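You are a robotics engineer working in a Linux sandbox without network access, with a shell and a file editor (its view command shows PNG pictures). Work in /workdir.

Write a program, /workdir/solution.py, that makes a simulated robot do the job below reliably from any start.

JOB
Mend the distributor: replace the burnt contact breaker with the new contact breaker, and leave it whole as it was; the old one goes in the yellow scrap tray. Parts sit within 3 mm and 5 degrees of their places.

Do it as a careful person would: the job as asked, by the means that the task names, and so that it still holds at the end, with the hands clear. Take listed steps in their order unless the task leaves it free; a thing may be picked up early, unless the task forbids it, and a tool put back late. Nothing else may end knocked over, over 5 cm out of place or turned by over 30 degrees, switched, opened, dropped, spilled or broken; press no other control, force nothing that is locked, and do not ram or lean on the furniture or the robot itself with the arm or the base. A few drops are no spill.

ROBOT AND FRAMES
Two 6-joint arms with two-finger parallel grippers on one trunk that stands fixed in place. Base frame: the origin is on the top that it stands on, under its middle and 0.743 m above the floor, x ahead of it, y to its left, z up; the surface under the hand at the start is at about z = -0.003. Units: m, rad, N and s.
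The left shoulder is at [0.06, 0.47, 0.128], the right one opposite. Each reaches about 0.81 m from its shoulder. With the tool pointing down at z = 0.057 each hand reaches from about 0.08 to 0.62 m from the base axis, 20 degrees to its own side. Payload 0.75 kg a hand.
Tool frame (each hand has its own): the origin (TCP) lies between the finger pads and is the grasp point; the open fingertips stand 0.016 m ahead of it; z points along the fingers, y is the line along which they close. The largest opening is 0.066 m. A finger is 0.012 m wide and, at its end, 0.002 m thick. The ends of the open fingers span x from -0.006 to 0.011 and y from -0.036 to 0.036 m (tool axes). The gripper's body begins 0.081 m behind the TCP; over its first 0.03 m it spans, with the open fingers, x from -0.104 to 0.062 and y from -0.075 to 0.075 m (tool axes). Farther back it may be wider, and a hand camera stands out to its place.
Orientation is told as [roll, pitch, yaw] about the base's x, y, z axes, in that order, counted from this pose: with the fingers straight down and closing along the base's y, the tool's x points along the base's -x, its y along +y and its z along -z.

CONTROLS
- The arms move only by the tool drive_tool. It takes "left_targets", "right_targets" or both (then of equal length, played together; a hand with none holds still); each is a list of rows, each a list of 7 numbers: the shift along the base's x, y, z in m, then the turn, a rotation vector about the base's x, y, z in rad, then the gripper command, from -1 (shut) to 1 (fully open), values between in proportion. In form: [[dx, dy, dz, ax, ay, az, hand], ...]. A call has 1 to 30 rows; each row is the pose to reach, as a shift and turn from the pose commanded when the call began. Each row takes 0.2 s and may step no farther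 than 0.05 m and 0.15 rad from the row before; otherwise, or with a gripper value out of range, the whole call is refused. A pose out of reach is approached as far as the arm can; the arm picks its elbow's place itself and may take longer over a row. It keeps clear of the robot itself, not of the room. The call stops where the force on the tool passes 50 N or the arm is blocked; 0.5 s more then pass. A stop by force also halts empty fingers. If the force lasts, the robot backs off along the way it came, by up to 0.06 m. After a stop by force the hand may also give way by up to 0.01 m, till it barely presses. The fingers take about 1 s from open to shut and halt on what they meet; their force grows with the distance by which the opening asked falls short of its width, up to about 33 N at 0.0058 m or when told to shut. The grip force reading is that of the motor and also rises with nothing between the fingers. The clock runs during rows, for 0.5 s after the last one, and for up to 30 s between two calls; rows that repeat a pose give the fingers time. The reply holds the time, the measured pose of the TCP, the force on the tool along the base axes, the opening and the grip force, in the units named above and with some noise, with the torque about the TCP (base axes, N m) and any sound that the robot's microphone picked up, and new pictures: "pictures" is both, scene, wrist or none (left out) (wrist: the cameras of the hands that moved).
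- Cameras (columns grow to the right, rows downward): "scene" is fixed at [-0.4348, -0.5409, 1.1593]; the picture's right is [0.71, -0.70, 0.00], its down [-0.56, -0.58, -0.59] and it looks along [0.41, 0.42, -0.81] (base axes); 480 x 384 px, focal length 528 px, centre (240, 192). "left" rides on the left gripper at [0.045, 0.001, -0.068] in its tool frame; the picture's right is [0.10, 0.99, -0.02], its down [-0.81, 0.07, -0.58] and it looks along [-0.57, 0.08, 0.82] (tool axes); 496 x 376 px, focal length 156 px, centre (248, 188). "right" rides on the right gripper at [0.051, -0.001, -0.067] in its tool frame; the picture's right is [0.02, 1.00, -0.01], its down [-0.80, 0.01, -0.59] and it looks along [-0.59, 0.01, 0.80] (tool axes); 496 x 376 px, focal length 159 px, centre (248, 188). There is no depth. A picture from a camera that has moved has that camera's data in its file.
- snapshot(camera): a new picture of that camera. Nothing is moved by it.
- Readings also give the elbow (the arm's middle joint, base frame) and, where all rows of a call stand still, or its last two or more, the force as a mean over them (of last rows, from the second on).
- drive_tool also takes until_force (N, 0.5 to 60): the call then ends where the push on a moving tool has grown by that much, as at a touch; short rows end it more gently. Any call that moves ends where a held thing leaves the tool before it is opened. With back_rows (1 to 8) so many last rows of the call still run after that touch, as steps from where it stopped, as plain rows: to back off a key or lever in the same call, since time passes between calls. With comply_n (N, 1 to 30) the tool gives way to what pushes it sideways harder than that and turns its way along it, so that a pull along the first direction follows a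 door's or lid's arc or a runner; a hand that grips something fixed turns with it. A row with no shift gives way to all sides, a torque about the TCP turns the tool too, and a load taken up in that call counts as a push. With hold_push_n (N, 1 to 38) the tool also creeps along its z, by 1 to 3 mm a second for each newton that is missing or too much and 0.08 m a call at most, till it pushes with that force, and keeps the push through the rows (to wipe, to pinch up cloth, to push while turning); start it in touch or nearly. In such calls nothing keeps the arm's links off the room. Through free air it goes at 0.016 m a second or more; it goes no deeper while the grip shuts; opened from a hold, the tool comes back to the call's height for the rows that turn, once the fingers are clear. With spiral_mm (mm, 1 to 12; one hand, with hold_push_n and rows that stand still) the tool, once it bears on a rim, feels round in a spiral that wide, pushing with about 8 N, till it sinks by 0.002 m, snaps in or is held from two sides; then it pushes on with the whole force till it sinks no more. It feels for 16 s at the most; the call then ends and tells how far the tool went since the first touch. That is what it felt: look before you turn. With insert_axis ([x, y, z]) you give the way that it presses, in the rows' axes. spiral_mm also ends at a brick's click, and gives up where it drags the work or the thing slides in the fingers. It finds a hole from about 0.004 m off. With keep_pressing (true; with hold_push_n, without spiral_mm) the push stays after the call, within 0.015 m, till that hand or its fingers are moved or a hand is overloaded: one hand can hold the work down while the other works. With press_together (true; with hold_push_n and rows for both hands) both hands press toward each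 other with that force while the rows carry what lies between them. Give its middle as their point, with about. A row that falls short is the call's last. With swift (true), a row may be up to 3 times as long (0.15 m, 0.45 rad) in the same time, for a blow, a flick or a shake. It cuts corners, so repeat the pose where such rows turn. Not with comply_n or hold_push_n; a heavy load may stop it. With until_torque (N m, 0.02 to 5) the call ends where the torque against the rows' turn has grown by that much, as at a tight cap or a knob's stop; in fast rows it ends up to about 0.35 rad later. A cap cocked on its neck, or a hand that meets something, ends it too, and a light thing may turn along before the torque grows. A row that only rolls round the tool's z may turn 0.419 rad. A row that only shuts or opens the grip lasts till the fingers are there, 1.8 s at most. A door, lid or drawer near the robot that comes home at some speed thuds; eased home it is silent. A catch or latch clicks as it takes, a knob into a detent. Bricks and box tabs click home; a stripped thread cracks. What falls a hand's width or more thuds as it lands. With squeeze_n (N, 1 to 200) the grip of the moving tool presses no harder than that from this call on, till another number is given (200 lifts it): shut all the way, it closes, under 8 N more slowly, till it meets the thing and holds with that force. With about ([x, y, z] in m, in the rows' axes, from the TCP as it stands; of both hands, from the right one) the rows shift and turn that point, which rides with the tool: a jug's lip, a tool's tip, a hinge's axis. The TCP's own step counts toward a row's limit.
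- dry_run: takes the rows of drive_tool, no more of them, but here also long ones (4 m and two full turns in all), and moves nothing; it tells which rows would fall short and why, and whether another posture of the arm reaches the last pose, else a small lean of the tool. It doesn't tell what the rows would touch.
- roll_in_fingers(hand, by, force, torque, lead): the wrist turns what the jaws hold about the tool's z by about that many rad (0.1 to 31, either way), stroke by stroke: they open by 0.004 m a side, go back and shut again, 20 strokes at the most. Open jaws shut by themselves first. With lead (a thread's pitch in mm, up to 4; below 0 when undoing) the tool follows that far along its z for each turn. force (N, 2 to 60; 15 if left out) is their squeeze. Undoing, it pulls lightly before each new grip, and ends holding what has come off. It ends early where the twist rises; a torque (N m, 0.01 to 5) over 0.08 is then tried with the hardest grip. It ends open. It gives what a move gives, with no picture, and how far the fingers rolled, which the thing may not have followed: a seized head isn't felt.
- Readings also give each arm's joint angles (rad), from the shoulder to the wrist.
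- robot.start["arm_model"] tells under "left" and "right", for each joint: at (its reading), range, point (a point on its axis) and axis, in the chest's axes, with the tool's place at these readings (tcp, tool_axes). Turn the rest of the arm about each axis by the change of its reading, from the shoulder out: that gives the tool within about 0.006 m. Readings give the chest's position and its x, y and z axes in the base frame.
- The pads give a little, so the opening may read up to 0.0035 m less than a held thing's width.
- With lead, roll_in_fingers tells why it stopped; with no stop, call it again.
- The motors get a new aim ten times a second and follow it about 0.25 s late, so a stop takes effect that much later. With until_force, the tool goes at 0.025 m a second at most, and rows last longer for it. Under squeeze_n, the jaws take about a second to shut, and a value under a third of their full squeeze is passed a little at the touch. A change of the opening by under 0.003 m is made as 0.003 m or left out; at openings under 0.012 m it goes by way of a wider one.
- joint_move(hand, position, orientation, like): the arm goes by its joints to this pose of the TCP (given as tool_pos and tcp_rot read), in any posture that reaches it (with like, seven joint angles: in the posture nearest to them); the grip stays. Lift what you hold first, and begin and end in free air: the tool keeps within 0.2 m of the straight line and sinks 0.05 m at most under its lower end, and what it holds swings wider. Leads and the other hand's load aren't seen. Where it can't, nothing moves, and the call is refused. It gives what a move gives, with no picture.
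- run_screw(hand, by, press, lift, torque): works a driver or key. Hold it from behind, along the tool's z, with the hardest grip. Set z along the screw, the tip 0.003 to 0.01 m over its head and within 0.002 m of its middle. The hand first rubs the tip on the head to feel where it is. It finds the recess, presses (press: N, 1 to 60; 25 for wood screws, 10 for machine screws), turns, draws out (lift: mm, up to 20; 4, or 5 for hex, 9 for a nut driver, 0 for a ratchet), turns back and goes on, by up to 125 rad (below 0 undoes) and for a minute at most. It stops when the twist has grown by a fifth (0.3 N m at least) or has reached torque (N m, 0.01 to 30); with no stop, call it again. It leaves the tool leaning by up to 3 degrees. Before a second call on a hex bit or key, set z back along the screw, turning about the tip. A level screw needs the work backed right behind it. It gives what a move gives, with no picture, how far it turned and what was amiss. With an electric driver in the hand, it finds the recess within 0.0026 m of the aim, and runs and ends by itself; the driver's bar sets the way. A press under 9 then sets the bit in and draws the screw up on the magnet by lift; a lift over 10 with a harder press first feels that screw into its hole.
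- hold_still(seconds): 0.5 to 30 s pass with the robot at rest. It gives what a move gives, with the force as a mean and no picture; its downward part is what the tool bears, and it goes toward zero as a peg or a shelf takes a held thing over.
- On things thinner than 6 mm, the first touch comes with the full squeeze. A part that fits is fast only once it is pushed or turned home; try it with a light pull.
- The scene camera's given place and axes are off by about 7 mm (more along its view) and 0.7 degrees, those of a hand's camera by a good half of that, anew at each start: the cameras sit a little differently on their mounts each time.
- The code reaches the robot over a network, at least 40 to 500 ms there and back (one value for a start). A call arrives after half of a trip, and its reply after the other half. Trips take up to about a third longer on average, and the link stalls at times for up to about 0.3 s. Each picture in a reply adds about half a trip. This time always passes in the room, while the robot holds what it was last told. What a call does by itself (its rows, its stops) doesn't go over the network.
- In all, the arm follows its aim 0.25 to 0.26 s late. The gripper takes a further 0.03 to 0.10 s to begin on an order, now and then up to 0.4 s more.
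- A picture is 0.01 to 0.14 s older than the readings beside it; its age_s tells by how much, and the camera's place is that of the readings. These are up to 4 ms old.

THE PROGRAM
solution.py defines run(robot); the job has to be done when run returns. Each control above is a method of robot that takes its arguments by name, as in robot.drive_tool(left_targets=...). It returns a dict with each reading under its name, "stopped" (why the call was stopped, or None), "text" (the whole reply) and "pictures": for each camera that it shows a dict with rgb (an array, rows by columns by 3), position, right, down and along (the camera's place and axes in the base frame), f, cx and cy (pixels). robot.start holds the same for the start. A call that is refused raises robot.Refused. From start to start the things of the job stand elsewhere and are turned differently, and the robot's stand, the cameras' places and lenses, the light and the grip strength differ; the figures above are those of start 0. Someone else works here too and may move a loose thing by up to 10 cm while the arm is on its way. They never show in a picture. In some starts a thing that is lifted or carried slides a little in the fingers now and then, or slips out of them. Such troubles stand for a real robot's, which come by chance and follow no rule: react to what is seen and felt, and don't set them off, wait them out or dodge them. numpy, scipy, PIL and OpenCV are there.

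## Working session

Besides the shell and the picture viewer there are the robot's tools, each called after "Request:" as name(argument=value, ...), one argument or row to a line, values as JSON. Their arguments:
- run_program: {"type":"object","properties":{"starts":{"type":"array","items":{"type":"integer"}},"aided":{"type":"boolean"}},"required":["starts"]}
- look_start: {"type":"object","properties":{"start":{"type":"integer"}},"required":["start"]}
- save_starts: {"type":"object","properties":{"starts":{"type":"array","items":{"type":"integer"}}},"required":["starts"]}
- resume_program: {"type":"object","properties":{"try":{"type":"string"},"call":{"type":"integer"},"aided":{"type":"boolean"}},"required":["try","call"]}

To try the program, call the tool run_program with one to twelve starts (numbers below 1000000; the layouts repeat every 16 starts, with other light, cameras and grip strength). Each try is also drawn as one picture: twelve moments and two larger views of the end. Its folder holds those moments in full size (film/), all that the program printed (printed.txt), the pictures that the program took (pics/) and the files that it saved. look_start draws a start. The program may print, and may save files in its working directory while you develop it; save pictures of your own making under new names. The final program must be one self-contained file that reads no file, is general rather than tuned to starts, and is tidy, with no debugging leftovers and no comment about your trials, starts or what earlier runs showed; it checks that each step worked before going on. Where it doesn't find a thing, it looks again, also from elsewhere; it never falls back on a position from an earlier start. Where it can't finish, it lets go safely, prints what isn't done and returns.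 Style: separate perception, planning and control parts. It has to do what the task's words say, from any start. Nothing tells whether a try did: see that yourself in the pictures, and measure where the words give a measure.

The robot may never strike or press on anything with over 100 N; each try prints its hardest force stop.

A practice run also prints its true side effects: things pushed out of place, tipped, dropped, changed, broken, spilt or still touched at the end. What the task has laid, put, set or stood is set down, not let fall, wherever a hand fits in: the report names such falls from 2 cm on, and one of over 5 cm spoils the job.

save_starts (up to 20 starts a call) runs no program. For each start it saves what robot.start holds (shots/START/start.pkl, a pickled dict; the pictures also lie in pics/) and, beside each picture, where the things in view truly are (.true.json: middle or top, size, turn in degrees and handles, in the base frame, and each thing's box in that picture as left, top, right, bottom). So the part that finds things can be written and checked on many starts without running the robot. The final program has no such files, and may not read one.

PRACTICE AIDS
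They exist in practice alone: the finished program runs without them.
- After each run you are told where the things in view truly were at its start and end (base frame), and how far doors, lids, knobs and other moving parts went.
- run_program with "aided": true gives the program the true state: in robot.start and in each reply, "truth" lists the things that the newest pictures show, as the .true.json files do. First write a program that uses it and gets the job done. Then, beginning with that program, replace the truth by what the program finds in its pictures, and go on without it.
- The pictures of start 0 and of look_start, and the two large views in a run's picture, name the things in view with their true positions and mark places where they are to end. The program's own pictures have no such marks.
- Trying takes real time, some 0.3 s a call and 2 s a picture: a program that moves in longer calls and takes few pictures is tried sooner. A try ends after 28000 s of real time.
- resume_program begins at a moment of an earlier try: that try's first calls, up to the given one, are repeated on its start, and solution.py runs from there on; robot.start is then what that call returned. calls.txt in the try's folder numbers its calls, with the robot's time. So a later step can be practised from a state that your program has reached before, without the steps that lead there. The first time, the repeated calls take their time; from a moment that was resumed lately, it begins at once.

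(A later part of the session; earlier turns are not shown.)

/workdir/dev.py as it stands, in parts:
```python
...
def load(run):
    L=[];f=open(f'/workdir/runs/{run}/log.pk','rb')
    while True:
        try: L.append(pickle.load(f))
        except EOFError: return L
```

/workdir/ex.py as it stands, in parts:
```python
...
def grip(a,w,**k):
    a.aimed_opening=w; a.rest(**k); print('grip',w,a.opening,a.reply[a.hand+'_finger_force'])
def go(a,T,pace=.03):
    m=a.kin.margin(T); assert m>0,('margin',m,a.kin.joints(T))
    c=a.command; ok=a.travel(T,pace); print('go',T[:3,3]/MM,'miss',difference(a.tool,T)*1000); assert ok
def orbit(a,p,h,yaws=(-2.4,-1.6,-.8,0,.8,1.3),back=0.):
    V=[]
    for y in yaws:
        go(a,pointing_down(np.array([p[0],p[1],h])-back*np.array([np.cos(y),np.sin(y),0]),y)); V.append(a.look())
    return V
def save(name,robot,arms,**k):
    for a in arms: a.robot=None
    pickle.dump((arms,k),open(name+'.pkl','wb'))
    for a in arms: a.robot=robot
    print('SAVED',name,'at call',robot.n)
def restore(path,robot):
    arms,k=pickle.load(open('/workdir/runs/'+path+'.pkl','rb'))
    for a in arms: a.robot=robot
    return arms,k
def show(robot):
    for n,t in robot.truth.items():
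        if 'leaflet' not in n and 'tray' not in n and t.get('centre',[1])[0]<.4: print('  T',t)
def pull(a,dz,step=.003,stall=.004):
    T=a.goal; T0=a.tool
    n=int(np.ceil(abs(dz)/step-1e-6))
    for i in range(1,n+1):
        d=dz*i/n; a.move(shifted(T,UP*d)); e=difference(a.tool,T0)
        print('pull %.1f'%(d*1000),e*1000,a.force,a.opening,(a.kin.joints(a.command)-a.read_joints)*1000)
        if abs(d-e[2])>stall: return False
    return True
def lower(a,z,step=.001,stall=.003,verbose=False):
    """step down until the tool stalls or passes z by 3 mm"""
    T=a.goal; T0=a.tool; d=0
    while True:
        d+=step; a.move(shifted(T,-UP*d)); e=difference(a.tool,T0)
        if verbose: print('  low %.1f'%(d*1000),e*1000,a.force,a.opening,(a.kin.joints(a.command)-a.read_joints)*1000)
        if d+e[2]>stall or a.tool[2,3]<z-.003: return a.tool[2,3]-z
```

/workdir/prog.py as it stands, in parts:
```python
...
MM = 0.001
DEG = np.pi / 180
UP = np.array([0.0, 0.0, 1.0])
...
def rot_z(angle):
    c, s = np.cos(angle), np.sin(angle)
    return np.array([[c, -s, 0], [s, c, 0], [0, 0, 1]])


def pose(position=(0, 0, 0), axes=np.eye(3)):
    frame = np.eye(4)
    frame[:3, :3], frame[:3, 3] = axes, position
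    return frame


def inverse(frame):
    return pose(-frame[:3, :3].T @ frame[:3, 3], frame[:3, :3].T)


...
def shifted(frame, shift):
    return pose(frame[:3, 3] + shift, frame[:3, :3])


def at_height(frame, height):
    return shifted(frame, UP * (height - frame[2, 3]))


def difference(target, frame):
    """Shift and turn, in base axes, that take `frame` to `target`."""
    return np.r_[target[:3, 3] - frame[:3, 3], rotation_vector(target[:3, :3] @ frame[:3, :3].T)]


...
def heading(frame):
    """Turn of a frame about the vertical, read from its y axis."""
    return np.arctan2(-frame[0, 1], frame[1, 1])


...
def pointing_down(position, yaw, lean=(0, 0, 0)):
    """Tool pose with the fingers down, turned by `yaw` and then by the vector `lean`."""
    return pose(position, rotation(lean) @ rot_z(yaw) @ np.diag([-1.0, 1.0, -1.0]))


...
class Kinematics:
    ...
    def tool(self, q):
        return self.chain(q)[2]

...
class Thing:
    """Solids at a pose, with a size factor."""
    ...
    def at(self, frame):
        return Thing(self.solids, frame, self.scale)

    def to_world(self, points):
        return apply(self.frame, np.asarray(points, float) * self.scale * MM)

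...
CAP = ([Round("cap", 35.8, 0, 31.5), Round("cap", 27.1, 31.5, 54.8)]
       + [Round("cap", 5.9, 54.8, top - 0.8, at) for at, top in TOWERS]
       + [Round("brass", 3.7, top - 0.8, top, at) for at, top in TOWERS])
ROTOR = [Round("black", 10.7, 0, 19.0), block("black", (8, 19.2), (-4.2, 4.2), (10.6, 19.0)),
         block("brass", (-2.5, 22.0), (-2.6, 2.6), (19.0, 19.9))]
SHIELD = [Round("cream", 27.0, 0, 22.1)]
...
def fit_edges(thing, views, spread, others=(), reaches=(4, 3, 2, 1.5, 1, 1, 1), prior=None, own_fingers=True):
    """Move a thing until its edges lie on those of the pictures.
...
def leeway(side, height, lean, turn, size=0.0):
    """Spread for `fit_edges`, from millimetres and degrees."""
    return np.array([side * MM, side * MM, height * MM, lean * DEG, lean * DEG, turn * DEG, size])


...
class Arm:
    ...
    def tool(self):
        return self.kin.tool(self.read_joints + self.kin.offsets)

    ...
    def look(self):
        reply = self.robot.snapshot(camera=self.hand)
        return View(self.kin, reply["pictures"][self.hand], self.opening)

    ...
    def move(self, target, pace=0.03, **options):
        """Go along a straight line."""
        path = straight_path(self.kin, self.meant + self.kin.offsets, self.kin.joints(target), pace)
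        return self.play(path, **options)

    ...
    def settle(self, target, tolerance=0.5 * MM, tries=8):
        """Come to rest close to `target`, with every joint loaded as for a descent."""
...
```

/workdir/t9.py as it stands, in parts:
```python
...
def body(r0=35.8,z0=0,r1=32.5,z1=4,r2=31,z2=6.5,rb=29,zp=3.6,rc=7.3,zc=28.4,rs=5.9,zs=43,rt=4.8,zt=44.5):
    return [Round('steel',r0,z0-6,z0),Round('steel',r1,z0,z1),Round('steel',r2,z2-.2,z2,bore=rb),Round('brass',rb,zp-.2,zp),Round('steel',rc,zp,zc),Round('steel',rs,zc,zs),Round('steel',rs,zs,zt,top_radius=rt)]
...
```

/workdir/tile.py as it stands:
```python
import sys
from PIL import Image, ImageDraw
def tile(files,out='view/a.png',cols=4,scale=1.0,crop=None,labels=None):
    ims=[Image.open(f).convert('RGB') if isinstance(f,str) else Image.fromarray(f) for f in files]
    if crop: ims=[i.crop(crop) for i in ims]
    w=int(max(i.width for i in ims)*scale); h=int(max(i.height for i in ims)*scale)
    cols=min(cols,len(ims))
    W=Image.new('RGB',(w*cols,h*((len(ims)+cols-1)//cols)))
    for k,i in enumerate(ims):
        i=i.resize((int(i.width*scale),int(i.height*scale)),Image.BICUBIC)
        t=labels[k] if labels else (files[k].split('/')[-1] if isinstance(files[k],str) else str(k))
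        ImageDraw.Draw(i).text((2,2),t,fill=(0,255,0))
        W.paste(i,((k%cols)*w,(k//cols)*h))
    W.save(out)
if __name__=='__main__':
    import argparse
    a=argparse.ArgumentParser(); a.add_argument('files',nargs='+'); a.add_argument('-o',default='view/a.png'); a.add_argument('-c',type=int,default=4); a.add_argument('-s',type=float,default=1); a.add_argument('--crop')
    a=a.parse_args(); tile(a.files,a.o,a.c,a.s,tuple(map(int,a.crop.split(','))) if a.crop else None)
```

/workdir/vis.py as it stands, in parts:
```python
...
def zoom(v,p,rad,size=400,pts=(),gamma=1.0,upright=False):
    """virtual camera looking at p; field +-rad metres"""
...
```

```bash
cd /workdir && cat runs/011_start6/out.txt | cut -c1-170 | grep -v "^go"; cat > t7.py <<'E'
from vis import *
arms,k=pickle.load(open('runs/011_start6/s4.pkl','rb'))
b=k['body']; o=k['old']
tile([zoom(v,o.position+UP*.003,.02,400,gamma=.9,upright=True) for v in k['VP']]+[cv2.resize(v.rgb,(400,303)) for v in k['VT'][:6]],cols=4)
E
python t7.py
```

```text
   #0 t=377.6 start: taken
   settle 0 [ 0.27  0.17 -6.10] [-0.83 -0.09 -0.14]
   settle 1 [-0.64 -0.30 -0.09] [-0.14  0.10  0.05]
   settle 2 [0.98 0.22 0.03] [-0.02  0.04  0.11]
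   settle 3 [ 0.47 -0.29  0.13] [ 0.03  0.05 -0.12]
   settle 4 [-0.14  0.29  2.39] [ 0.31  0.12 -0.11]
   settle 5 [-0.55  0.11 -0.88] [-0.02 -0.06  0.04]
   settle 6 [-0.66 -0.32  1.24] [ 0.21 -0.12  0.22]
   settle 7 [-0.65  0.49  0.21] [-0.09 -0.06 -0.11]
  low 1.5 [ 0.10  0.02 -2.54 -2.99 -1.97 -2.25] [-0.90 -4.20 -0.70] 0.0281 [ 4.07 -9.99 -4.86 -1.50 -0.03  4.45]
  low 3.0 [ -0.71  -0.37  -4.40 -10.04  -2.17  -2.32] [-1.10 -6.80 -0.20] 0.0281 [  2.25 -14.86   2.17  -0.39  -9.39   2.60]
  low 4.5 [-0.72  0.23 -4.57 -5.98 -3.96 -2.44] [-0.40  1.50  2.10] 0.0281 [  1.62 -13.85   4.50   0.86  -8.64   1.87]
  low 6.0 [-0.62  0.44 -5.17 -5.98 -3.96 -2.48] [0.40 1.90 2.40] 0.0281 [  1.76 -15.19   9.65   0.86 -12.59   1.97]
  low 7.5 [-0.62  0.65 -6.36 -4.98 -3.91 -2.63] [-0.20  2.30  2.80] 0.0281 [  1.77 -15.35  10.80   0.68 -12.69   1.81]
  low 9.0 [-0.62  0.66 -7.26 -4.98 -3.90 -2.74] [-0.10  0.70  2.90] 0.0281 [  1.77 -15.45  12.87   0.67 -14.72   1.70]
  low 10.5 [-0.82  0.87 -8.96 -5.00 -3.87 -2.92] [0.30 0.30 2.60] 0.0281 [  1.35 -16.37  13.82   0.64 -14.79   1.08]
  low 12.0 [-0.62  0.59 -9.96 -4.99 -3.88 -3.08] [0.70 0.30 3.40] 0.0281 [  1.80 -14.97  13.02   0.66 -15.35   1.35]
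  low 13.5 [ -0.82   0.32 -13.47  -6.00  -3.89  -3.52] [1.30 3.20 2.30] 0.0281 [  1.44 -14.45   5.48   0.79  -9.29   0.51]
  low 15.0 [ -0.72   0.43 -14.57  -6.00  -3.89  -3.63] [-0.20  1.50  3.20] 0.0281 [  1.60 -14.94   7.86   0.79 -11.08   0.54]
  low 16.5 [ -0.62   0.44 -15.57  -6.00  -3.90  -3.75] [0.30 1.90 2.70] 0.0281 [  1.78 -14.87   9.63   0.80 -12.79   0.60]
  low 18.0 [ -0.62   0.65 -15.66  -5.00  -3.86  -3.76] [1.80 3.70 8.10] 0.0281 [  1.80 -14.56  14.08   0.63 -16.40   0.61]
  low 19.5 [ -0.62   0.65 -15.76  -5.00  -3.86  -3.78] [ 0.70  5.10 12.90] 0.0281 [  1.80 -14.18  18.42   0.63 -20.92   0.60]
  low 21.0 [ -0.52   0.65 -15.75  -2.96  -4.76  -3.86] [ 0.30  3.20 14.80] 0.0281 [  1.74 -11.65  19.37   1.27 -22.03   0.44]
TRY 0 0 end [ 0.14  0.15  0.04 -1.46 -3.77 -1.86] [ 0.30  3.20 14.80]
{'name': 'burnt contact breaker', 'centre': [0.127, 0.057, 0.109], 'size': [0.029, 0.013, 0.019], 'yaw': -91.0, 'tilt': 0, 'foot_top_z': [0.1, 0.119]}
   settle 0 [ 0.15 -0.03  2.58] [0.38 0.06 0.17]
   settle 1 [ 0.76 -0.47 -3.35] [-0.43 -0.08 -0.02]
   settle 2 [ 0.25  0.00 -0.94] [-0.42 -0.08  0.17]
TRY 1 0 end [ 0.35  0.06  0.06 -0.42 -1.03  2.17] [ 0.10  3.90 14.20]
{'name': 'burnt contact breaker', 'centre': [0.127, 0.056, 0.109], 'size': [0.029, 0.013, 0.019], 'yaw': -90.0, 'tilt': 0, 'foot_top_z': [0.1, 0.119]}
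   settle 0 [-0.44  0.23 -2.30] [-0.08 -0.18 -0.02]
   settle 1 [0.19 0.51 1.67] [0.09 0.21 0.13]
   settle 2 [-0.32 -0.99  0.72] [-0.08  0.15 -0.00]
   settle 3 [-0.13 -0.29  0.00] [-0.07 -0.08  0.11]
   settle 4 [ 0.59 -0.26 -0.78] [-0.09  0.05 -0.24]
   settle 5 [ 0.08 -0.58  0.10] [-0.20  0.09 -0.00]
   settle 6 [-0.63  0.59  2.30] [ 0.37  0.12 -0.11]
   settle 7 [ 0.07 -0.47 -1.71] [-0.19 -0.08  0.10]
TRY -1 0 end [-0.17  0.06 -0.18  8.43 -3.22 -5.20] [ 1.80  4.70 14.60]
{'name': 'burnt contact breaker', 'centre': [0.126, 0.056, 0.109], 'size': [0.029, 0.013, 0.019], 'yaw': -91.0, 'tilt': 0, 'foot_top_z': [0.1, 0.119]}
   settle 0 [-0.55 -1.09 -1.66] [-0.37 -0.07 -0.14]
   settle 1 [ 0.37  0.72 -0.55] [0.09 0.10 0.10]
   settle 2 [0.47 0.09 1.83] [0.04 0.04 0.11]
   settle 3 [ 0.57  0.02 -0.39] [ 0.04 -0.06 -0.02]
   settle 4 [ 0.47  0.42 -0.56] [0.09 0.04 0.15]
   settle 5 [-0.14 -0.40  0.50] [-0.09  0.05 -0.13]
   settle 6 [-0.55 -0.22  1.41] [ 0.03 -0.01  0.05]
   settle 7 [-0.13 -0.48 -0.99] [-0.09  0.17 -0.25]
TRY 0 1 end [ 0.02  0.25 -0.47  0.65 -7.59 -2.05] [ 1.60  2.20 15.70]
{'name': 'burnt contact breaker', 'centre': [0.127, 0.056, 0.109], 'size': [0.029, 0.013, 0.019], 'yaw': -90.0, 'tilt': 0, 'foot_top_z': [0.1, 0.119]}
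   settle 0 [-0.14  0.00  0.78] [0.21 0.10 0.29]
TRY 0 -1 end [ 0.13 -0.54 -0.62  5.44 -5.22 -7.27] [ 1.20  3.80 11.80]
{'name': 'burnt contact breaker', 'centre': [0.127, 0.056, 0.109], 'size': [0.029, 0.013, 0.019], 'yaw': -91.0, 'tilt': 0, 'foot_top_z': [0.1, 0.119]}
   settle 0 [ 0.61 -0.44 -0.97] [-0.08  0.14 -0.01]
   settle 1 [-0.63  0.30  1.83] [ 0.11 -0.20  0.29]
   settle 2 [ 0.39  0.73 -0.38] [-0.01 -0.19 -0.00]
   settle 3 [0.18 0.61 1.24] [ 0.27 -0.28 -0.18]
   settle 4 [-0.32 -0.47 -0.31] [-0.19 -0.08 -0.01]
   settle 5 [-0.62  0.42  0.12] [-0.13  0.03  0.18]
   settle 6 [-0.61  0.02  0.89] [ 0.26  0.22 -0.00]
   settle 7 [0.09 0.03 0.45] [ 0.09  0.05 -0.12]
  low 1.5 [ 0.30 -0.56 -4.26 -3.95 -3.00 -2.55] [0.70 2.40 1.00] 0.0281 [  1.84 -12.56  -6.81   1.82   0.82   2.04]
  low 3.0 [ 0.40 -0.56 -4.26 -3.98 -2.95 -3.54] [0.90 1.10 1.80] 0.0281 [  2.04 -13.09  -1.23   1.78  -4.46   1.25]
  low 4.5 [ 0.40 -0.56 -4.36 -3.98 -2.95 -3.56] [1.40 4.60 3.20] 0.0281 [  2.04 -13.42   3.72   1.78  -9.25   1.25]
  low 6.0 [ 1.52 -0.52 -6.76 -4.01 -2.88 -6.83] [0.10 3.40 2.20] 0.0281 [  4.14 -14.47   2.37   1.72  -7.02   0.03]
  low 7.5 [ 1.52 -0.52 -6.86 -4.01 -2.88 -6.84] [0.60 0.00 2.30] 0.0281 [  4.14 -14.65   7.19   1.71 -11.76   0.03]
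  low 9.0 [ 1.82 -0.48 -9.95 -4.00 -2.89 -7.21] [1.50 3.40 2.50] 0.0281 [  4.69 -15.01   2.41   1.72  -6.65   0.16]
  low 10.5 [  1.92  -0.46 -11.35  -4.00  -2.89  -7.37] [2.80 3.60 2.50] 0.0281 [  4.88 -15.17   3.02   1.72  -7.11   0.16]
  low 12.0 [  1.82  -0.33 -14.25  -4.01  -2.87  -7.71] [1.30 7.80 2.80] 0.0281 [  4.67 -15.82  -0.45   1.70  -2.98  -0.43]
  low 13.5 [  1.82  -0.33 -14.75  -4.01  -2.87  -7.77] [1.70 4.90 2.80] 0.0281 [  4.67 -15.75   2.87   1.70  -6.31  -0.49]
  low 15.0 [  1.92  -0.31 -16.05  -3.95  -2.98  -5.92] [0.60 4.50 1.60] 0.0281 [  4.82 -15.70   3.63   1.81  -6.93   1.48]
  low 16.5 [  1.92  -0.32 -16.16  -3.95  -3.90  -6.96] [2.30 5.70 8.20] 0.0281 [  4.47 -15.32   7.84   2.72 -11.28   0.09]
  low 18.0 [  1.93   0.09 -16.31  -0.01  -2.72  -8.01] [ 1.60  7.00 11.20] 0.0281 [  5.00 -13.27   8.99   1.05 -10.55  -0.42]
  low 19.5 [  1.93   0.09 -16.38   4.09  -2.71  -5.15] [ 0.70  7.50 11.80] 0.0281 [ 5.20 -8.87  6.32  0.53 -7.99  2.63]
  low 21.0 [  1.93   0.09 -16.38   4.09  -2.71  -5.15] [ 2.60  3.50 11.20] 0.0281 [  5.20  -8.41  10.89   0.53 -12.80   2.63]
TRY -2 0 end [-0.17  0.06 -0.83  2.49 -3.54 -3.10] [ 2.60  3.50 11.20]
{'name': 'burnt contact breaker', 'centre': [0.126, 0.056, 0.109], 'size': [0.029, 0.013, 0.019], 'yaw': -91.0, 'tilt': 0, 'foot_top_z': [0.1, 0.119]}
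   settle 0 [ 0.17 -0.17 -0.99] [-0.08  0.21  0.09]
TRY 0 2 end [ 0.23  0.16 -0.87 -1.43 -5.68 -3.01] [ 0.60  1.80 15.60]
{'name': 'burnt contact breaker', 'centre': [0.127, 0.057, 0.109], 'size': [0.029, 0.013, 0.019], 'yaw': -90.0, 'tilt': 0, 'foot_top_z': [0.1, 0.119]}
   settle 0 [-0.04  1.20  0.70] [ 0.20  0.06 -0.10]
   settle 1 [-0.26  0.09  0.06] [ 0.21 -0.22  0.06]
TRY 0 -2 end [-0.05 -0.72 -0.98  5.35  1.45 -3.22] [ 2.10  6.60 13.50]
{'name': 'burnt contact breaker', 'centre': [0.127, 0.056, 0.109], 'size': [0.029, 0.013, 0.019], 'yaw': -91.0, 'tilt': 0, 'foot_top_z': [0.1, 0.119]}
  low 2.0 [-0.29  0.30 -2.01 -2.07 -0.10 -0.20] [ 0.50 -0.20  2.60] 0.0281 [ -3.57  -1.63   5.91   1.16  -8.42 -10.57]
  low 4.0 [-0.53 -0.19 -4.40 -0.15 -0.25 -0.50] [0.20 0.40 3.40] 0.0281 [ -3.53   0.21   2.22   0.60  -4.65 -10.50]
  low 6.0 [-0.10  0.53 -6.81 -2.21 -0.49 -0.73] [0.00 0.40 3.80] 0.0281 [ -3.44  -4.40   5.76   1.74  -5.43 -11.38]
  low 8.0 [-0.25 -0.36 -8.51 -2.27  0.17  1.09] [0.40 0.90 2.80] 0.0281 [-2.49 -1.12  3.32  0.96 -6.50 -8.12]
  low 10.0 [ -0.75   0.07 -10.38  -0.54   6.15  12.01] [0.10 0.00 3.20] 0.0281 [-0.07 -1.66  4.60 -7.22 -7.41 10.56]
  low 12.0 [ -0.91  -0.23 -12.47   1.47   4.15  11.70] [ 0.80 -0.20  3.30] 0.0281 [-1.28  0.63  1.59 -5.59 -4.11  8.01]
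  low 14.0 [ -0.98   0.08 -13.86   1.38   5.01  11.57] [-0.60  0.00  3.70] 0.0281 [-1.28  1.22  3.65 -6.65 -7.07  8.61]
  low 16.0 [ -1.02  -0.70 -16.38  -0.74   5.71  10.34] [0.30 0.60 2.60] 0.0281 [-0.54  0.77  1.87 -6.69 -7.03  8.18]
  low 18.0 [ -0.68   0.21 -18.57  -0.81   5.52  10.12] [-0.50  1.20  3.30] 0.0281 [-0.51 -2.58  5.04 -6.47 -6.83  7.88]
  low 20.0 [ -0.51  -0.28 -21.16   1.17   4.28  10.78] [0.40 0.50 3.30] 0.0281 [ 0.26 -1.66  1.31 -5.76 -1.71  8.87]
  low 22.0 [ -0.79  -0.48 -22.26   1.12   4.23  10.66] [-0.10  1.20  3.80] 0.0281 [-0.58  1.59  1.55 -5.68 -5.18  7.86]
  low 24.0 [ -0.45   0.12 -23.64   3.12   3.19  10.47] [-0.20 -0.30  6.30] 0.0281 [-0.34  2.67  3.17 -5.21 -5.61  7.61]
  low 26.0 [ -0.45   0.82 -23.62   4.12   3.26  10.46] [-2.10 -2.10 16.50] 0.0281 [ -0.87   6.94   7.37  -5.73 -13.12   7.44]
  low 28.0 [ -0.20   1.12 -25.19   8.14   1.34   9.20] [ 0.60 -3.30 18.30] 0.0281 [ -0.73   9.74   6.04  -4.97 -10.12   5.81]
  low 30.0 [ -0.07   1.33 -26.68   8.10   1.20   9.05] [-0.80 -2.80 17.30] 0.0281 [ -0.61  10.58   7.44  -4.78 -12.31   5.67]
-0.00015501467087812582
grip 0.045 0.0443 0.0
SAVED s4 at call 222
```

View /workdir/view/a.png

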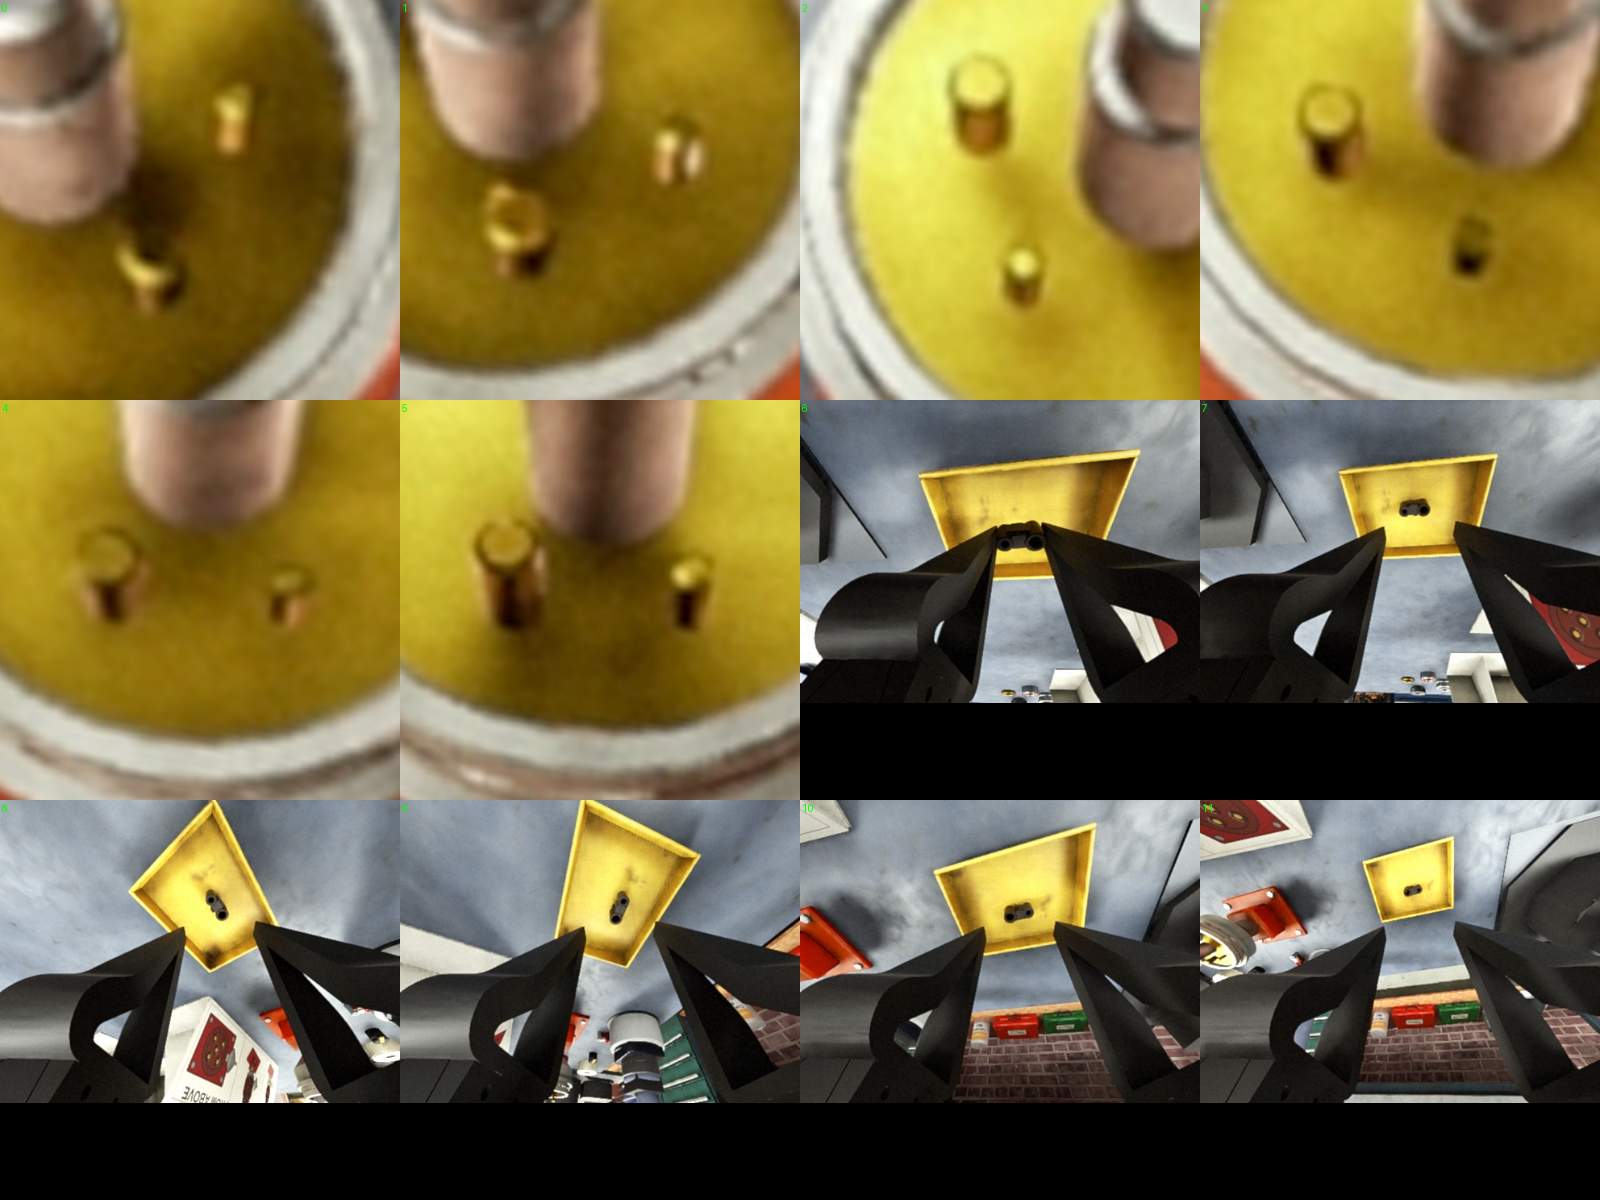

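```bash
cd /workdir
tail -1 runs/011_start6/calls.txt
cat > solution.py <<'E'
import sys; sys.path.insert(0,'/workdir')
from ex import *
@wrap_run
def run(robot):
    (A,B),k=restore('011_start6/s4',robot); body=k['body']; s=body.scale; table=k['table']
    go(B,pointing_down([.16,-.12,.3],1.57,[.7,0,0])); VG=[]
    for y,w in ((0,.066),(-1.57,.066),(-3.14,.066),(1.2,.04),(-1.57,.04),(-1.57,0)):
        grip(A,w); go(A,pointing_down([.15,.15,.24],y)); VG.append((B.look(),A.tool,A.opening,A.read_joints+A.kin.offsets))
    go(B,pointing_down([.2,-.4,.3],0)); grip(A,.066)
    VH=[];VT=[]
    for shape,xy,gz,seat,hov,sq in ((SHIELD,(.02,.283),25,3.5,.05,15),(ROTOR,(.03,.189),17,28.3,.022,200),(CAP,(.127,.271),49,0,.06,200)):
        p=Thing(shape,pose([*xy,table],rot_z(-np.pi/2)),s); top=table+gz*s*MM+(.05 if shape is CAP else .03)
        go(A,pointing_down([*xy,.24],-1.57)); V=orbit(A,xy,top+.01,(-.6,-2.5,-1.57)); VT+=V
        p,f=fit_edges(p,V,leeway(3,1,.01,.01 if shape is SHIELD else 3)); print('FOUND',p.position/MM,heading(p.frame)/DEG,f)
        G=pointing_down(p.to_world([3.4/s,0,gz]),heading(p.frame))
        A.settle(shifted(G,UP*.028),.0006); A.move(G,.003); print(difference(A.tool,G)*1000); grip(A,0,squeeze_n=sq); VH.append(A.look())
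        held=inverse(A.tool)@p.frame; A.move(shifted(G,UP*.03),.005); VH.append(A.look())
        q,f=fit_edges(p.at(A.tool@held),VH[-1:],leeway(1.5,.5,.5,.01 if shape is SHIELD else 2)); print('HELD',difference(q.frame,A.tool@held)*1000,f); held=inverse(VH[-1].tool)@q.frame
        T=pose(body.to_world([0,0,seat]),body.frame[:3,:3])@inverse(held)
        go(A,at_height(G,T[2,3]+hov+.015)); go(A,shifted(T,UP*(hov+.015))); A.settle(shifted(T,UP*hov)); VH.append(A.look())
        print('END',lower(A,T[2,3],.002,.005,True)); VH.append(A.look()); show(robot)
        if shape is CAP:
            pull(A,-.012,.001,.02); VH.append(A.look()); show(robot)
        A.move(at_height(A.goal,A.tool[2,3])); grip(A,.04 if shape is ROTOR else .066); A.move(shifted(T,UP*.04),.005); VH.append(A.look()); show(robot)
        if shape is ROTOR:
            grip(A,0); A.settle(shifted(T,UP*.032)); print('END',lower(A,T[2,3]+.018,.001,.013,True)); VH.append(A.look()); show(robot)
        go(A,at_height(T,.24),.01)
        if shape is not CAP: grip(A,.066)
    VH.append(A.look()); show(robot)
    save('s5',robot,(A,B),VH=VH,VG=VG,VT=VT,body=body,old=k['old'],table=table,truth=robot.truth)
E
```

```text
538 623.1 s drive_tool
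```

Request:
resume_program(
  try="011_start6",
  call=538,
  aided=true,
)

```text
start 6: the program ran to its end; ended at 868 s after 215 calls; force stops 0; side effects: none; picture: runs/012_start6/film.png
truly, at the start (base frame, m): distributor cap middle [0.143, 0.056, 0.14], turned -90.0 degrees; yellow scrap tray top [0.139, -0.22, 0.002], turned -91.0 degrees; distributor leaflet middle [0.336, 0.087, 0.122], turned -95.0 degrees; scrap tray middle [0.139, -0.22, 0.01], turned -91.0 degrees; mainshaft leaflet middle [0.606, 0.055, 0.122], turned 91.0 degrees
truly, at the end (base frame, m): contact breaker middle [0.045, 0.059, 0.007], turned 3.0 degrees; distributor cap middle [0.143, 0.056, 0.14], turned -90.0 degrees; burnt contact breaker middle [0.132, -0.224, 0.011], turned -90.0 degrees; yellow scrap tray top [0.139, -0.223, 0.002], turned -91.0 degrees; distributor leaflet middle [0.336, 0.087, 0.122], turned -95.0 degrees; scrap tray middle [0.139, -0.223, 0.01], turned -91.0 degrees
None real 163 s
```

```bash
cd /workdir && cat runs/012_start6/out.txt | grep -v "^go" | grep -v "contact breaker" | grep -v settle | sed 's/\] \[.*\] \[/] [/;' | cut -c1-150 | awk '/^  low/{n++; if ($2<14 && 0) next} {print}' | python -c "
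import sys,re
L=sys.stdin.read().split('\n')
for l in open('/workdir/runs/012_start6/out.txt'):
    if l.startswith(('go','   settle')) or 'contact breaker' in l: continue
    if l.startswith('  low'):
        v=[float(x) for x in re.findall(r'-?\d+\.\d+',l)]
        print('low %.0f: %.1f %.1f %.1f F %.0f %.0f %.0f'%(v[0],*v[1:4],*v[7:10]),end=' | ')
    else: print(l.rstrip()[:170].replace('\'','').replace('foot_top_z','z'))
"; cat > t7.py <<'E'
from vis import *
arms,k=pickle.load(open('runs/012_start6/s5.pkl','rb'))
print(len(k['VH']))
tile([v.rgb[60:300,120:380] for v in k['VH']],cols=6,scale=1.1)
tile([zoom(v,T[:3,3]+UP*.09,.15,520,gamma=.55,upright=True) for v,T,w,q in k['VG']],out='view/b.png',cols=3)
E
python t7.py
```

```text
grip 0.066 0.0661 0.1
grip 0.066 0.0661 0.1
grip 0.066 0.0661 0.0
grip 0.04 0.0418 0.1
grip 0.04 0.0418 0.0
grip 0 0.0275 0.1
grip 0.066 0.0655 0.0
FOUND [ 20.11 283.09  -1.76] -89.99999999962394 0.5888641392835334
[ 0.58  0.65  0.67 -0.67  0.42  5.31]
grip 0 0.0612 14.9
HELD [  0.79   0.15  -0.22 -12.17  -4.68   0.03] 0.7079245312905177
low 2: -0.2 -0.1 -2.6 F -1 -1 2 | low 4: -0.0 -0.0 -3.9 F -1 -1 3 | low 6: -0.0 -0.6 -5.4 F 0 -1 3 | low 8: 0.2 -0.4 -8.1 F -1 0 2 | low 10: 0.1 -0.3 -10.2 F 0 -2 2 | low 12: 0.2 -0.3 -11.9 F 0 -0 3 | low 14: 0.2 -0.2 -14.5 F 0 -0 2 | low 16: 0.4 -0.4 -16.7 F -1 -1 2 | low 18: 0.6 -0.2 -18.3 F 0 -1 2 | low 20: 0.2 -0.1 -20.2 F 0 -0 2 | low 22: 0.3 -0.2 -23.7 F -0 1 1 | low 24: 0.5 -0.4 -24.9 F -0 -1 1 | low 26: 0.2 -0.2 -26.6 F -1 -1 2 | low 28: 0.5 -0.6 -28.0 F 0 -1 2 | low 30: 0.5 -0.6 -30.8 F -0 -1 2 | low 32: 0.6 -0.7 -32.5 F -0 0 3 | low 34: 0.2 -0.6 -34.2 F 0 -1 2 | low 36: 0.4 -0.9 -36.0 F 1 -0 2 | low 38: 0.3 -0.4 -38.5 F 0 -0 2 | low 40: 0.6 -0.9 -40.1 F -0 -1 3 | low 42: 0.5 -0.6 -42.1 F 1 -1 2 |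 low 44: 0.4 -0.0 -44.3 F 0 -0 3 | low 46: 0.3 -0.1 -46.4 F 0 -0 2 | low 48: 0.3 -0.1 -46.8 F -0 1 7 | low 50: 0.5 0.4 -47.9 F 0 4 7 | low 52: 0.4 1.5 -49.8 F 0 4 11 | low 54: 0.4 1.3 -50.1 F -1 4 14 | low 56: 0.4 0.8 -50.5 F 0 3 15 | END 0.0006712282808687686
  T {name: dust shield, centre: [0.143, 0.056, 0.115], size: [0.062, 0.062, 0.025], yaw: -89.0, tilt: 5, z: [0.1, 0.131]}
  T {name: rotor arm, centre: [0.029, 0.186, 0.009], size: [0.037, 0.025, 0.022], yaw: -90.0, tilt: 0, z: [-0.002, 0.02]}
  T {name: distributor cap, centre: [0.126, 0.268, 0.041], size: [0.084, 0.084, 0.088], yaw: -91.0, tilt: 0, z: [-0.002, 0.085]}
grip 0.066 0.0661 0.0
  T {name: dust shield, centre: [0.143, 0.056, 0.112], size: [0.062, 0.062, 0.025], yaw: -86.0, tilt: 0, z: [0.1, 0.125]}
  T {name: rotor arm, centre: [0.029, 0.186, 0.009], size: [0.037, 0.025, 0.022], yaw: -90.0, tilt: 0, z: [-0.002, 0.02]}
  T {name: distributor cap, centre: [0.126, 0.268, 0.041], size: [0.084, 0.084, 0.088], yaw: -91.0, tilt: 0, z: [-0.002, 0.085]}
grip 0.066 0.0661 0.1
FOUND [ 30.54 190.19  -2.22] -90.00839631662545 0.32022839754720456
[ 0.48  0.54  0.85 -0.12  3.34  0.05]
grip 0 0.0239 29.8
HELD [ 0.59  0.79  0.19 -1.48  5.23  1.23] 0.3380212217073701
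low 2: 0.2 -0.7 -1.4 F 0 -1 3 | low 4: 0.2 -0.9 -4.1 F -1 -1 3 | low 6: 0.7 -0.0 -6.0 F -1 -0 2 | low 8: 0.7 0.3 -7.7 F 0 -0 2 | low 10: 0.8 -0.0 -9.5 F -0 -1 3 | low 12: 0.6 -0.7 -10.3 F 0 -2 5 | low 14: 0.4 -1.5 -13.6 F -0 -1 3 | low 16: 0.0 -1.4 -15.6 F -0 -4 3 | low 18: 0.0 -1.3 -16.9 F -0 -2 3 | low 20: 0.1 -1.3 -19.4 F 1 -2 4 | low 22: 0.2 -1.3 -21.2 F 2 -4 7 | low 24: 0.3 -1.4 -21.2 F 1 -2 8 |    #105 t=761.8 drive_tool: heard: snap
low 26: 0.3 -1.9 -22.2 F 1 -4 12 | low 28: 0.3 -1.8 -22.2 F -0 -2 15 | END -0.0007211753594304204
  T {name: dust shield, centre: [0.143, 0.056, 0.112], size: [0.062, 0.062, 0.025], yaw: -86.0, tilt: 0, z: [0.1, 0.125]}
  T {name: rotor arm, centre: [0.142, 0.05, 0.139], size: [0.037, 0.025, 0.022], yaw: -91.0, tilt: 0, z: [0.128, 0.151]}
  T {name: distributor cap, centre: [0.126, 0.268, 0.041], size: [0.084, 0.084, 0.088], yaw: -91.0, tilt: 0, z: [-0.002, 0.085]}
grip 0.04 0.04 0.2
  T {name: dust shield, centre: [0.143, 0.056, 0.112], size: [0.062, 0.062, 0.025], yaw: -86.0, tilt: 0, z: [0.1, 0.125]}
  T {name: rotor arm, centre: [0.142, 0.05, 0.139], size: [0.037, 0.025, 0.022], yaw: -91.0, tilt: 0, z: [0.128, 0.15]}
  T {name: distributor cap, centre: [0.126, 0.268, 0.041], size: [0.084, 0.084, 0.088], yaw: -91.0, tilt: 0, z: [-0.002, 0.085]}
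grip 0 0.0 23.2
low 1: -0.0 0.3 -0.5 F 1 -1 2 | low 2: -0.0 0.3 -2.3 F 0 0 3 | low 3: -0.0 0.3 -2.7 F 0 0 3 | low 4: -0.2 -0.0 -4.3 F 0 -1 3 | low 5: -0.2 -0.0 -4.7 F 0 0 3 | low 6: 0.1 0.3 -6.1 F 0 -1 2 | low 7: 0.1 0.4 -6.5 F -0 -1 2 | low 8: -0.1 0.6 -8.2 F 0 -0 2 | low 9: -0.1 0.3 -9.0 F -0 0 2 | low 10: -0.1 0.5 -10.4 F -0 -2 2 | low 11: 0.4 0.2 -10.9 F 0 -1 2 | low 12: 0.4 0.5 -12.1 F -1 -2 3 | low 13: 0.4 0.4 -12.7 F -0 -0 2 | low 14: 0.2 0.4 -13.4 F 0 -2 3 | low 15: 0.3 0.2 -13.7 F 0 0 5 | low 16: 0.3 0.2 -13.7 F -0 0 6 | low 17: 0.3 0.1 -13.7 F 0 -1 11 | low 18: 0.4 0.2 -13.7 F 0 -1 14 | low 19: 0.3 0.3 -13.7 F 0 -1 14 | low 20: 0.3 0.2 -13.7 F 1 -1 14 | low 21: 0.3 0.2 -13.7 F -0 0 13 | low 22: 0.3 0.3 -13.7 F 0 -1 15 | low 23: 0.3 0.3 -13.6 F 1 -1 16 | low 24: 0.3 0.3 -13.6 F 1 0 18 | low 25: 0.3 0.3 -13.6 F -1 2 19 | low 26: 0.3 0.3 -13.6 F -1 2 22 | low 27: 0.4 0.3 -13.7 F 0 3 23 | END 0.0008015945840806893
  T {name: dust shield, centre: [0.143, 0.056, 0.112], size: [0.062, 0.062, 0.025], yaw: -86.0, tilt: 0, z: [0.1, 0.125]}
  T {name: rotor arm, centre: [0.142, 0.05, 0.139], size: [0.037, 0.025, 0.022], yaw: -91.0, tilt: 0, z: [0.128, 0.15]}
  T {name: distributor cap, centre: [0.126, 0.268, 0.041], size: [0.084, 0.084, 0.088], yaw: -91.0, tilt: 0, z: [-0.002, 0.085]}
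grip 0.066 0.0661 0.0
FOUND [126.43 270.90  -1.11] -90.11767512205408 0.45551819756699297
[ 0.16 -0.01  0.96  0.40 -0.38 -6.75]
grip 0 0.0605 29.9
HELD [ 0.43 -0.41  0.14 -7.03 -5.44  0.04] 0.4663434650474072
low 2: 0.0 -0.1 -1.9 F 1 -1 2 | low 4: -0.1 -0.2 -3.8 F 0 -1 2 | low 6: -0.1 -0.4 -5.4 F -1 -1 2 | low 8: 0.1 -0.2 -7.4 F -1 -1 3 | low 10: 0.1 -0.1 -9.6 F -2 -1 1 | low 12: 0.2 -0.3 -11.6 F 0 -0 2 | low 14: 0.2 -0.6 -13.5 F -0 -0 2 | low 16: 0.0 -0.5 -15.1 F -0 -0 3 | low 18: 0.0 -0.4 -17.6 F 0 -2 2 | low 20: 0.3 -0.3 -19.9 F -1 -1 2 | low 22: 0.4 -0.3 -21.5 F 0 -1 2 | low 24: 0.1 -0.1 -23.5 F -0 -0 2 | low 26: 0.2 -0.1 -25.6 F 0 -0 3 | low 28: 0.1 -0.1 -27.5 F -1 -1 1 | low 30: 0.1 0.2 -29.4 F -0 -1 2 | low 32: 0.2 0.3 -31.4 F 0 0 2 | low 34: 0.2 0.2 -33.2 F -0 -1 2 | low 36: 0.3 -0.1 -36.0 F -0 0 2 | low 38: 0.2 0.1 -37.9 F 1 -1 2 | low 40: 0.2 0.3 -40.0 F -0 -1 2 | low 42: 0.3 0.4 -42.0 F -0 -1 1 | low 44: 0.5 0.0 -43.7 F 0 -1 2 | low 46: 0.4 0.3 -45.7 F 0 -1 2 | low 48: 0.4 0.3 -47.7 F 0 -0 2 | low 50: 0.5 0.3 -49.7 F -0 -0 3 | low 52: 0.3 0.8 -52.6 F 0 -1 2 | low 54: 0.6 0.1 -54.0 F 0 -0 1 | low 56: 0.6 0.5 -56.9 F 0 -1 2 | low 58: 0.6 0.0 -57.9 F 0 -1 2 | low 60: 0.5 -0.2 -59.5 F 0 -1 2 | low 62: 0.4 -0.6 -60.3 F -0 -0 7 | low 64: 0.4 -0.7 -60.7 F -0 -1 12 | low 66: 0.4 -0.6 -60.7 F 0 1 14 | END -0.00024332866857570967
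  T {name: dust shield, centre: [0.143, 0.056, 0.112], size: [0.062, 0.062, 0.025], yaw: -86.0, tilt: 0, z: [0.1, 0.125]}
  T {name: rotor arm, centre: [0.142, 0.05, 0.139], size: [0.037, 0.025, 0.022], yaw: -91.0, tilt: 0, z: [0.128, 0.15]}
  T {name: distributor cap, centre: [0.143, 0.055, 0.141], size: [0.084, 0.084, 0.088], yaw: -90.0, tilt: 1, z: [0.096, 0.185]}
pull -1.0 [-0.10  0.10 -0.01 -2.00  0.03 -0.12] [-0.90  1.40 14.30] 0.0605 [  2.25   2.55   9.84  -3.39 -12.33   1.98]
pull -2.0 [-0.11  0.19 -0.00 -4.05 -1.95 -0.23] [-0.20  1.50 15.80] 0.0605 [  2.93   5.10   9.60  -4.95 -12.24   2.83]
pull -3.0 [-0.11  0.30 -0.11 -6.04 -1.92 -0.36] [-1.20  2.00 17.80] 0.0605 [  2.70   7.33   9.44  -4.51 -12.36   2.39]
pull -4.0 [-0.11  0.40 -0.11 -7.03 -1.90 -0.42] [-1.70  2.80 17.20] 0.0605 [  2.55   8.98  10.46  -4.29 -14.06   2.15]
pull -5.0 [ -0.12   0.30  -0.13 -11.01  -1.84  -0.64] [-0.20  2.90 18.40] 0.0605 [  2.22  11.92   9.59  -3.42 -12.23   1.45]
pull -6.0 [ -0.23   0.40  -0.33 -12.02  -1.82  -0.73] [ 0.30  2.50 18.70] 0.0605 [  2.31  13.53   9.99  -3.20 -13.26   1.41]
pull -7.0 [ -0.23   0.19  -0.53 -15.07  -3.78  -0.89] [-1.40  3.30 20.10] 0.0605 [  3.04  15.68   9.65  -4.55 -11.68   2.24]
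pull -8.0 [ -0.23   0.19  -0.53 -15.07  -3.78  -0.89] [-0.90  5.50 21.60] 0.0605 [  3.04  16.39  12.03  -4.55 -14.77   2.25]
   #205 t=859.3 drive_tool: heard: snap
pull -9.0 [ -0.33   0.99  -1.63 -11.02  -1.79  -0.89] [-1.80  7.30 22.30] 0.0605 [  2.35  16.23  11.94  -3.38 -18.88   1.34]
pull -10.0 [ -0.33   0.99  -1.63 -14.07  -3.76  -1.03] [-1.70  5.00 22.80] 0.0605 [  2.99  19.17  11.15  -4.73 -17.64   2.09]
pull -11.0 [ -0.33   0.99  -1.73 -14.07  -3.75  -1.04] [-1.90  6.50 23.50] 0.0605 [  2.99  19.85  13.24  -4.73 -20.41   2.09]
pull -12.0 [ -0.25   0.79  -2.44 -18.05  -3.67  -1.34] [-1.00  5.80 24.20] 0.0607 [  2.47  22.01  11.12  -3.83 -16.56   1.09]
  T {name: dust shield, centre: [0.143, 0.056, 0.112], size: [0.062, 0.062, 0.025], yaw: -86.0, tilt: 0, z: [0.1, 0.125]}
  T {name: rotor arm, centre: [0.142, 0.05, 0.139], size: [0.037, 0.025, 0.022], yaw: -91.0, tilt: 0, z: [0.128, 0.15]}
  T {name: distributor cap, centre: [0.143, 0.056, 0.14], size: [0.084, 0.084, 0.088], yaw: -90.0, tilt: 0, z: [0.096, 0.183]}
grip 0.066 0.0661 0.1
  T {name: dust shield, centre: [0.143, 0.056, 0.112], size: [0.062, 0.062, 0.025], yaw: -86.0, tilt: 0, z: [0.1, 0.125]}
  T {name: rotor arm, centre: [0.142, 0.05, 0.139], size: [0.037, 0.025, 0.022], yaw: -91.0, tilt: 0, z: [0.128, 0.15]}
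  T {name: distributor cap, centre: [0.143, 0.056, 0.14], size: [0.084, 0.084, 0.088], yaw: -90.0, tilt: 0, z: [0.096, 0.183]}
  T {name: dust shield, centre: [0.143, 0.056, 0.112], size: [0.062, 0.062, 0.025], yaw: -86.0, tilt: 0, z: [0.1, 0.125]}
  T {name: rotor arm, centre: [0.142, 0.05, 0.139], size: [0.037, 0.025, 0.022], yaw: -91.0, tilt: 0, z: [0.128, 0.15]}
  T {name: distributor cap, centre: [0.143, 0.056, 0.14], size: [0.084, 0.084, 0.088], yaw: -90.0, tilt: 0, z: [0.096, 0.183]}
SAVED s5 at call 215
18
```

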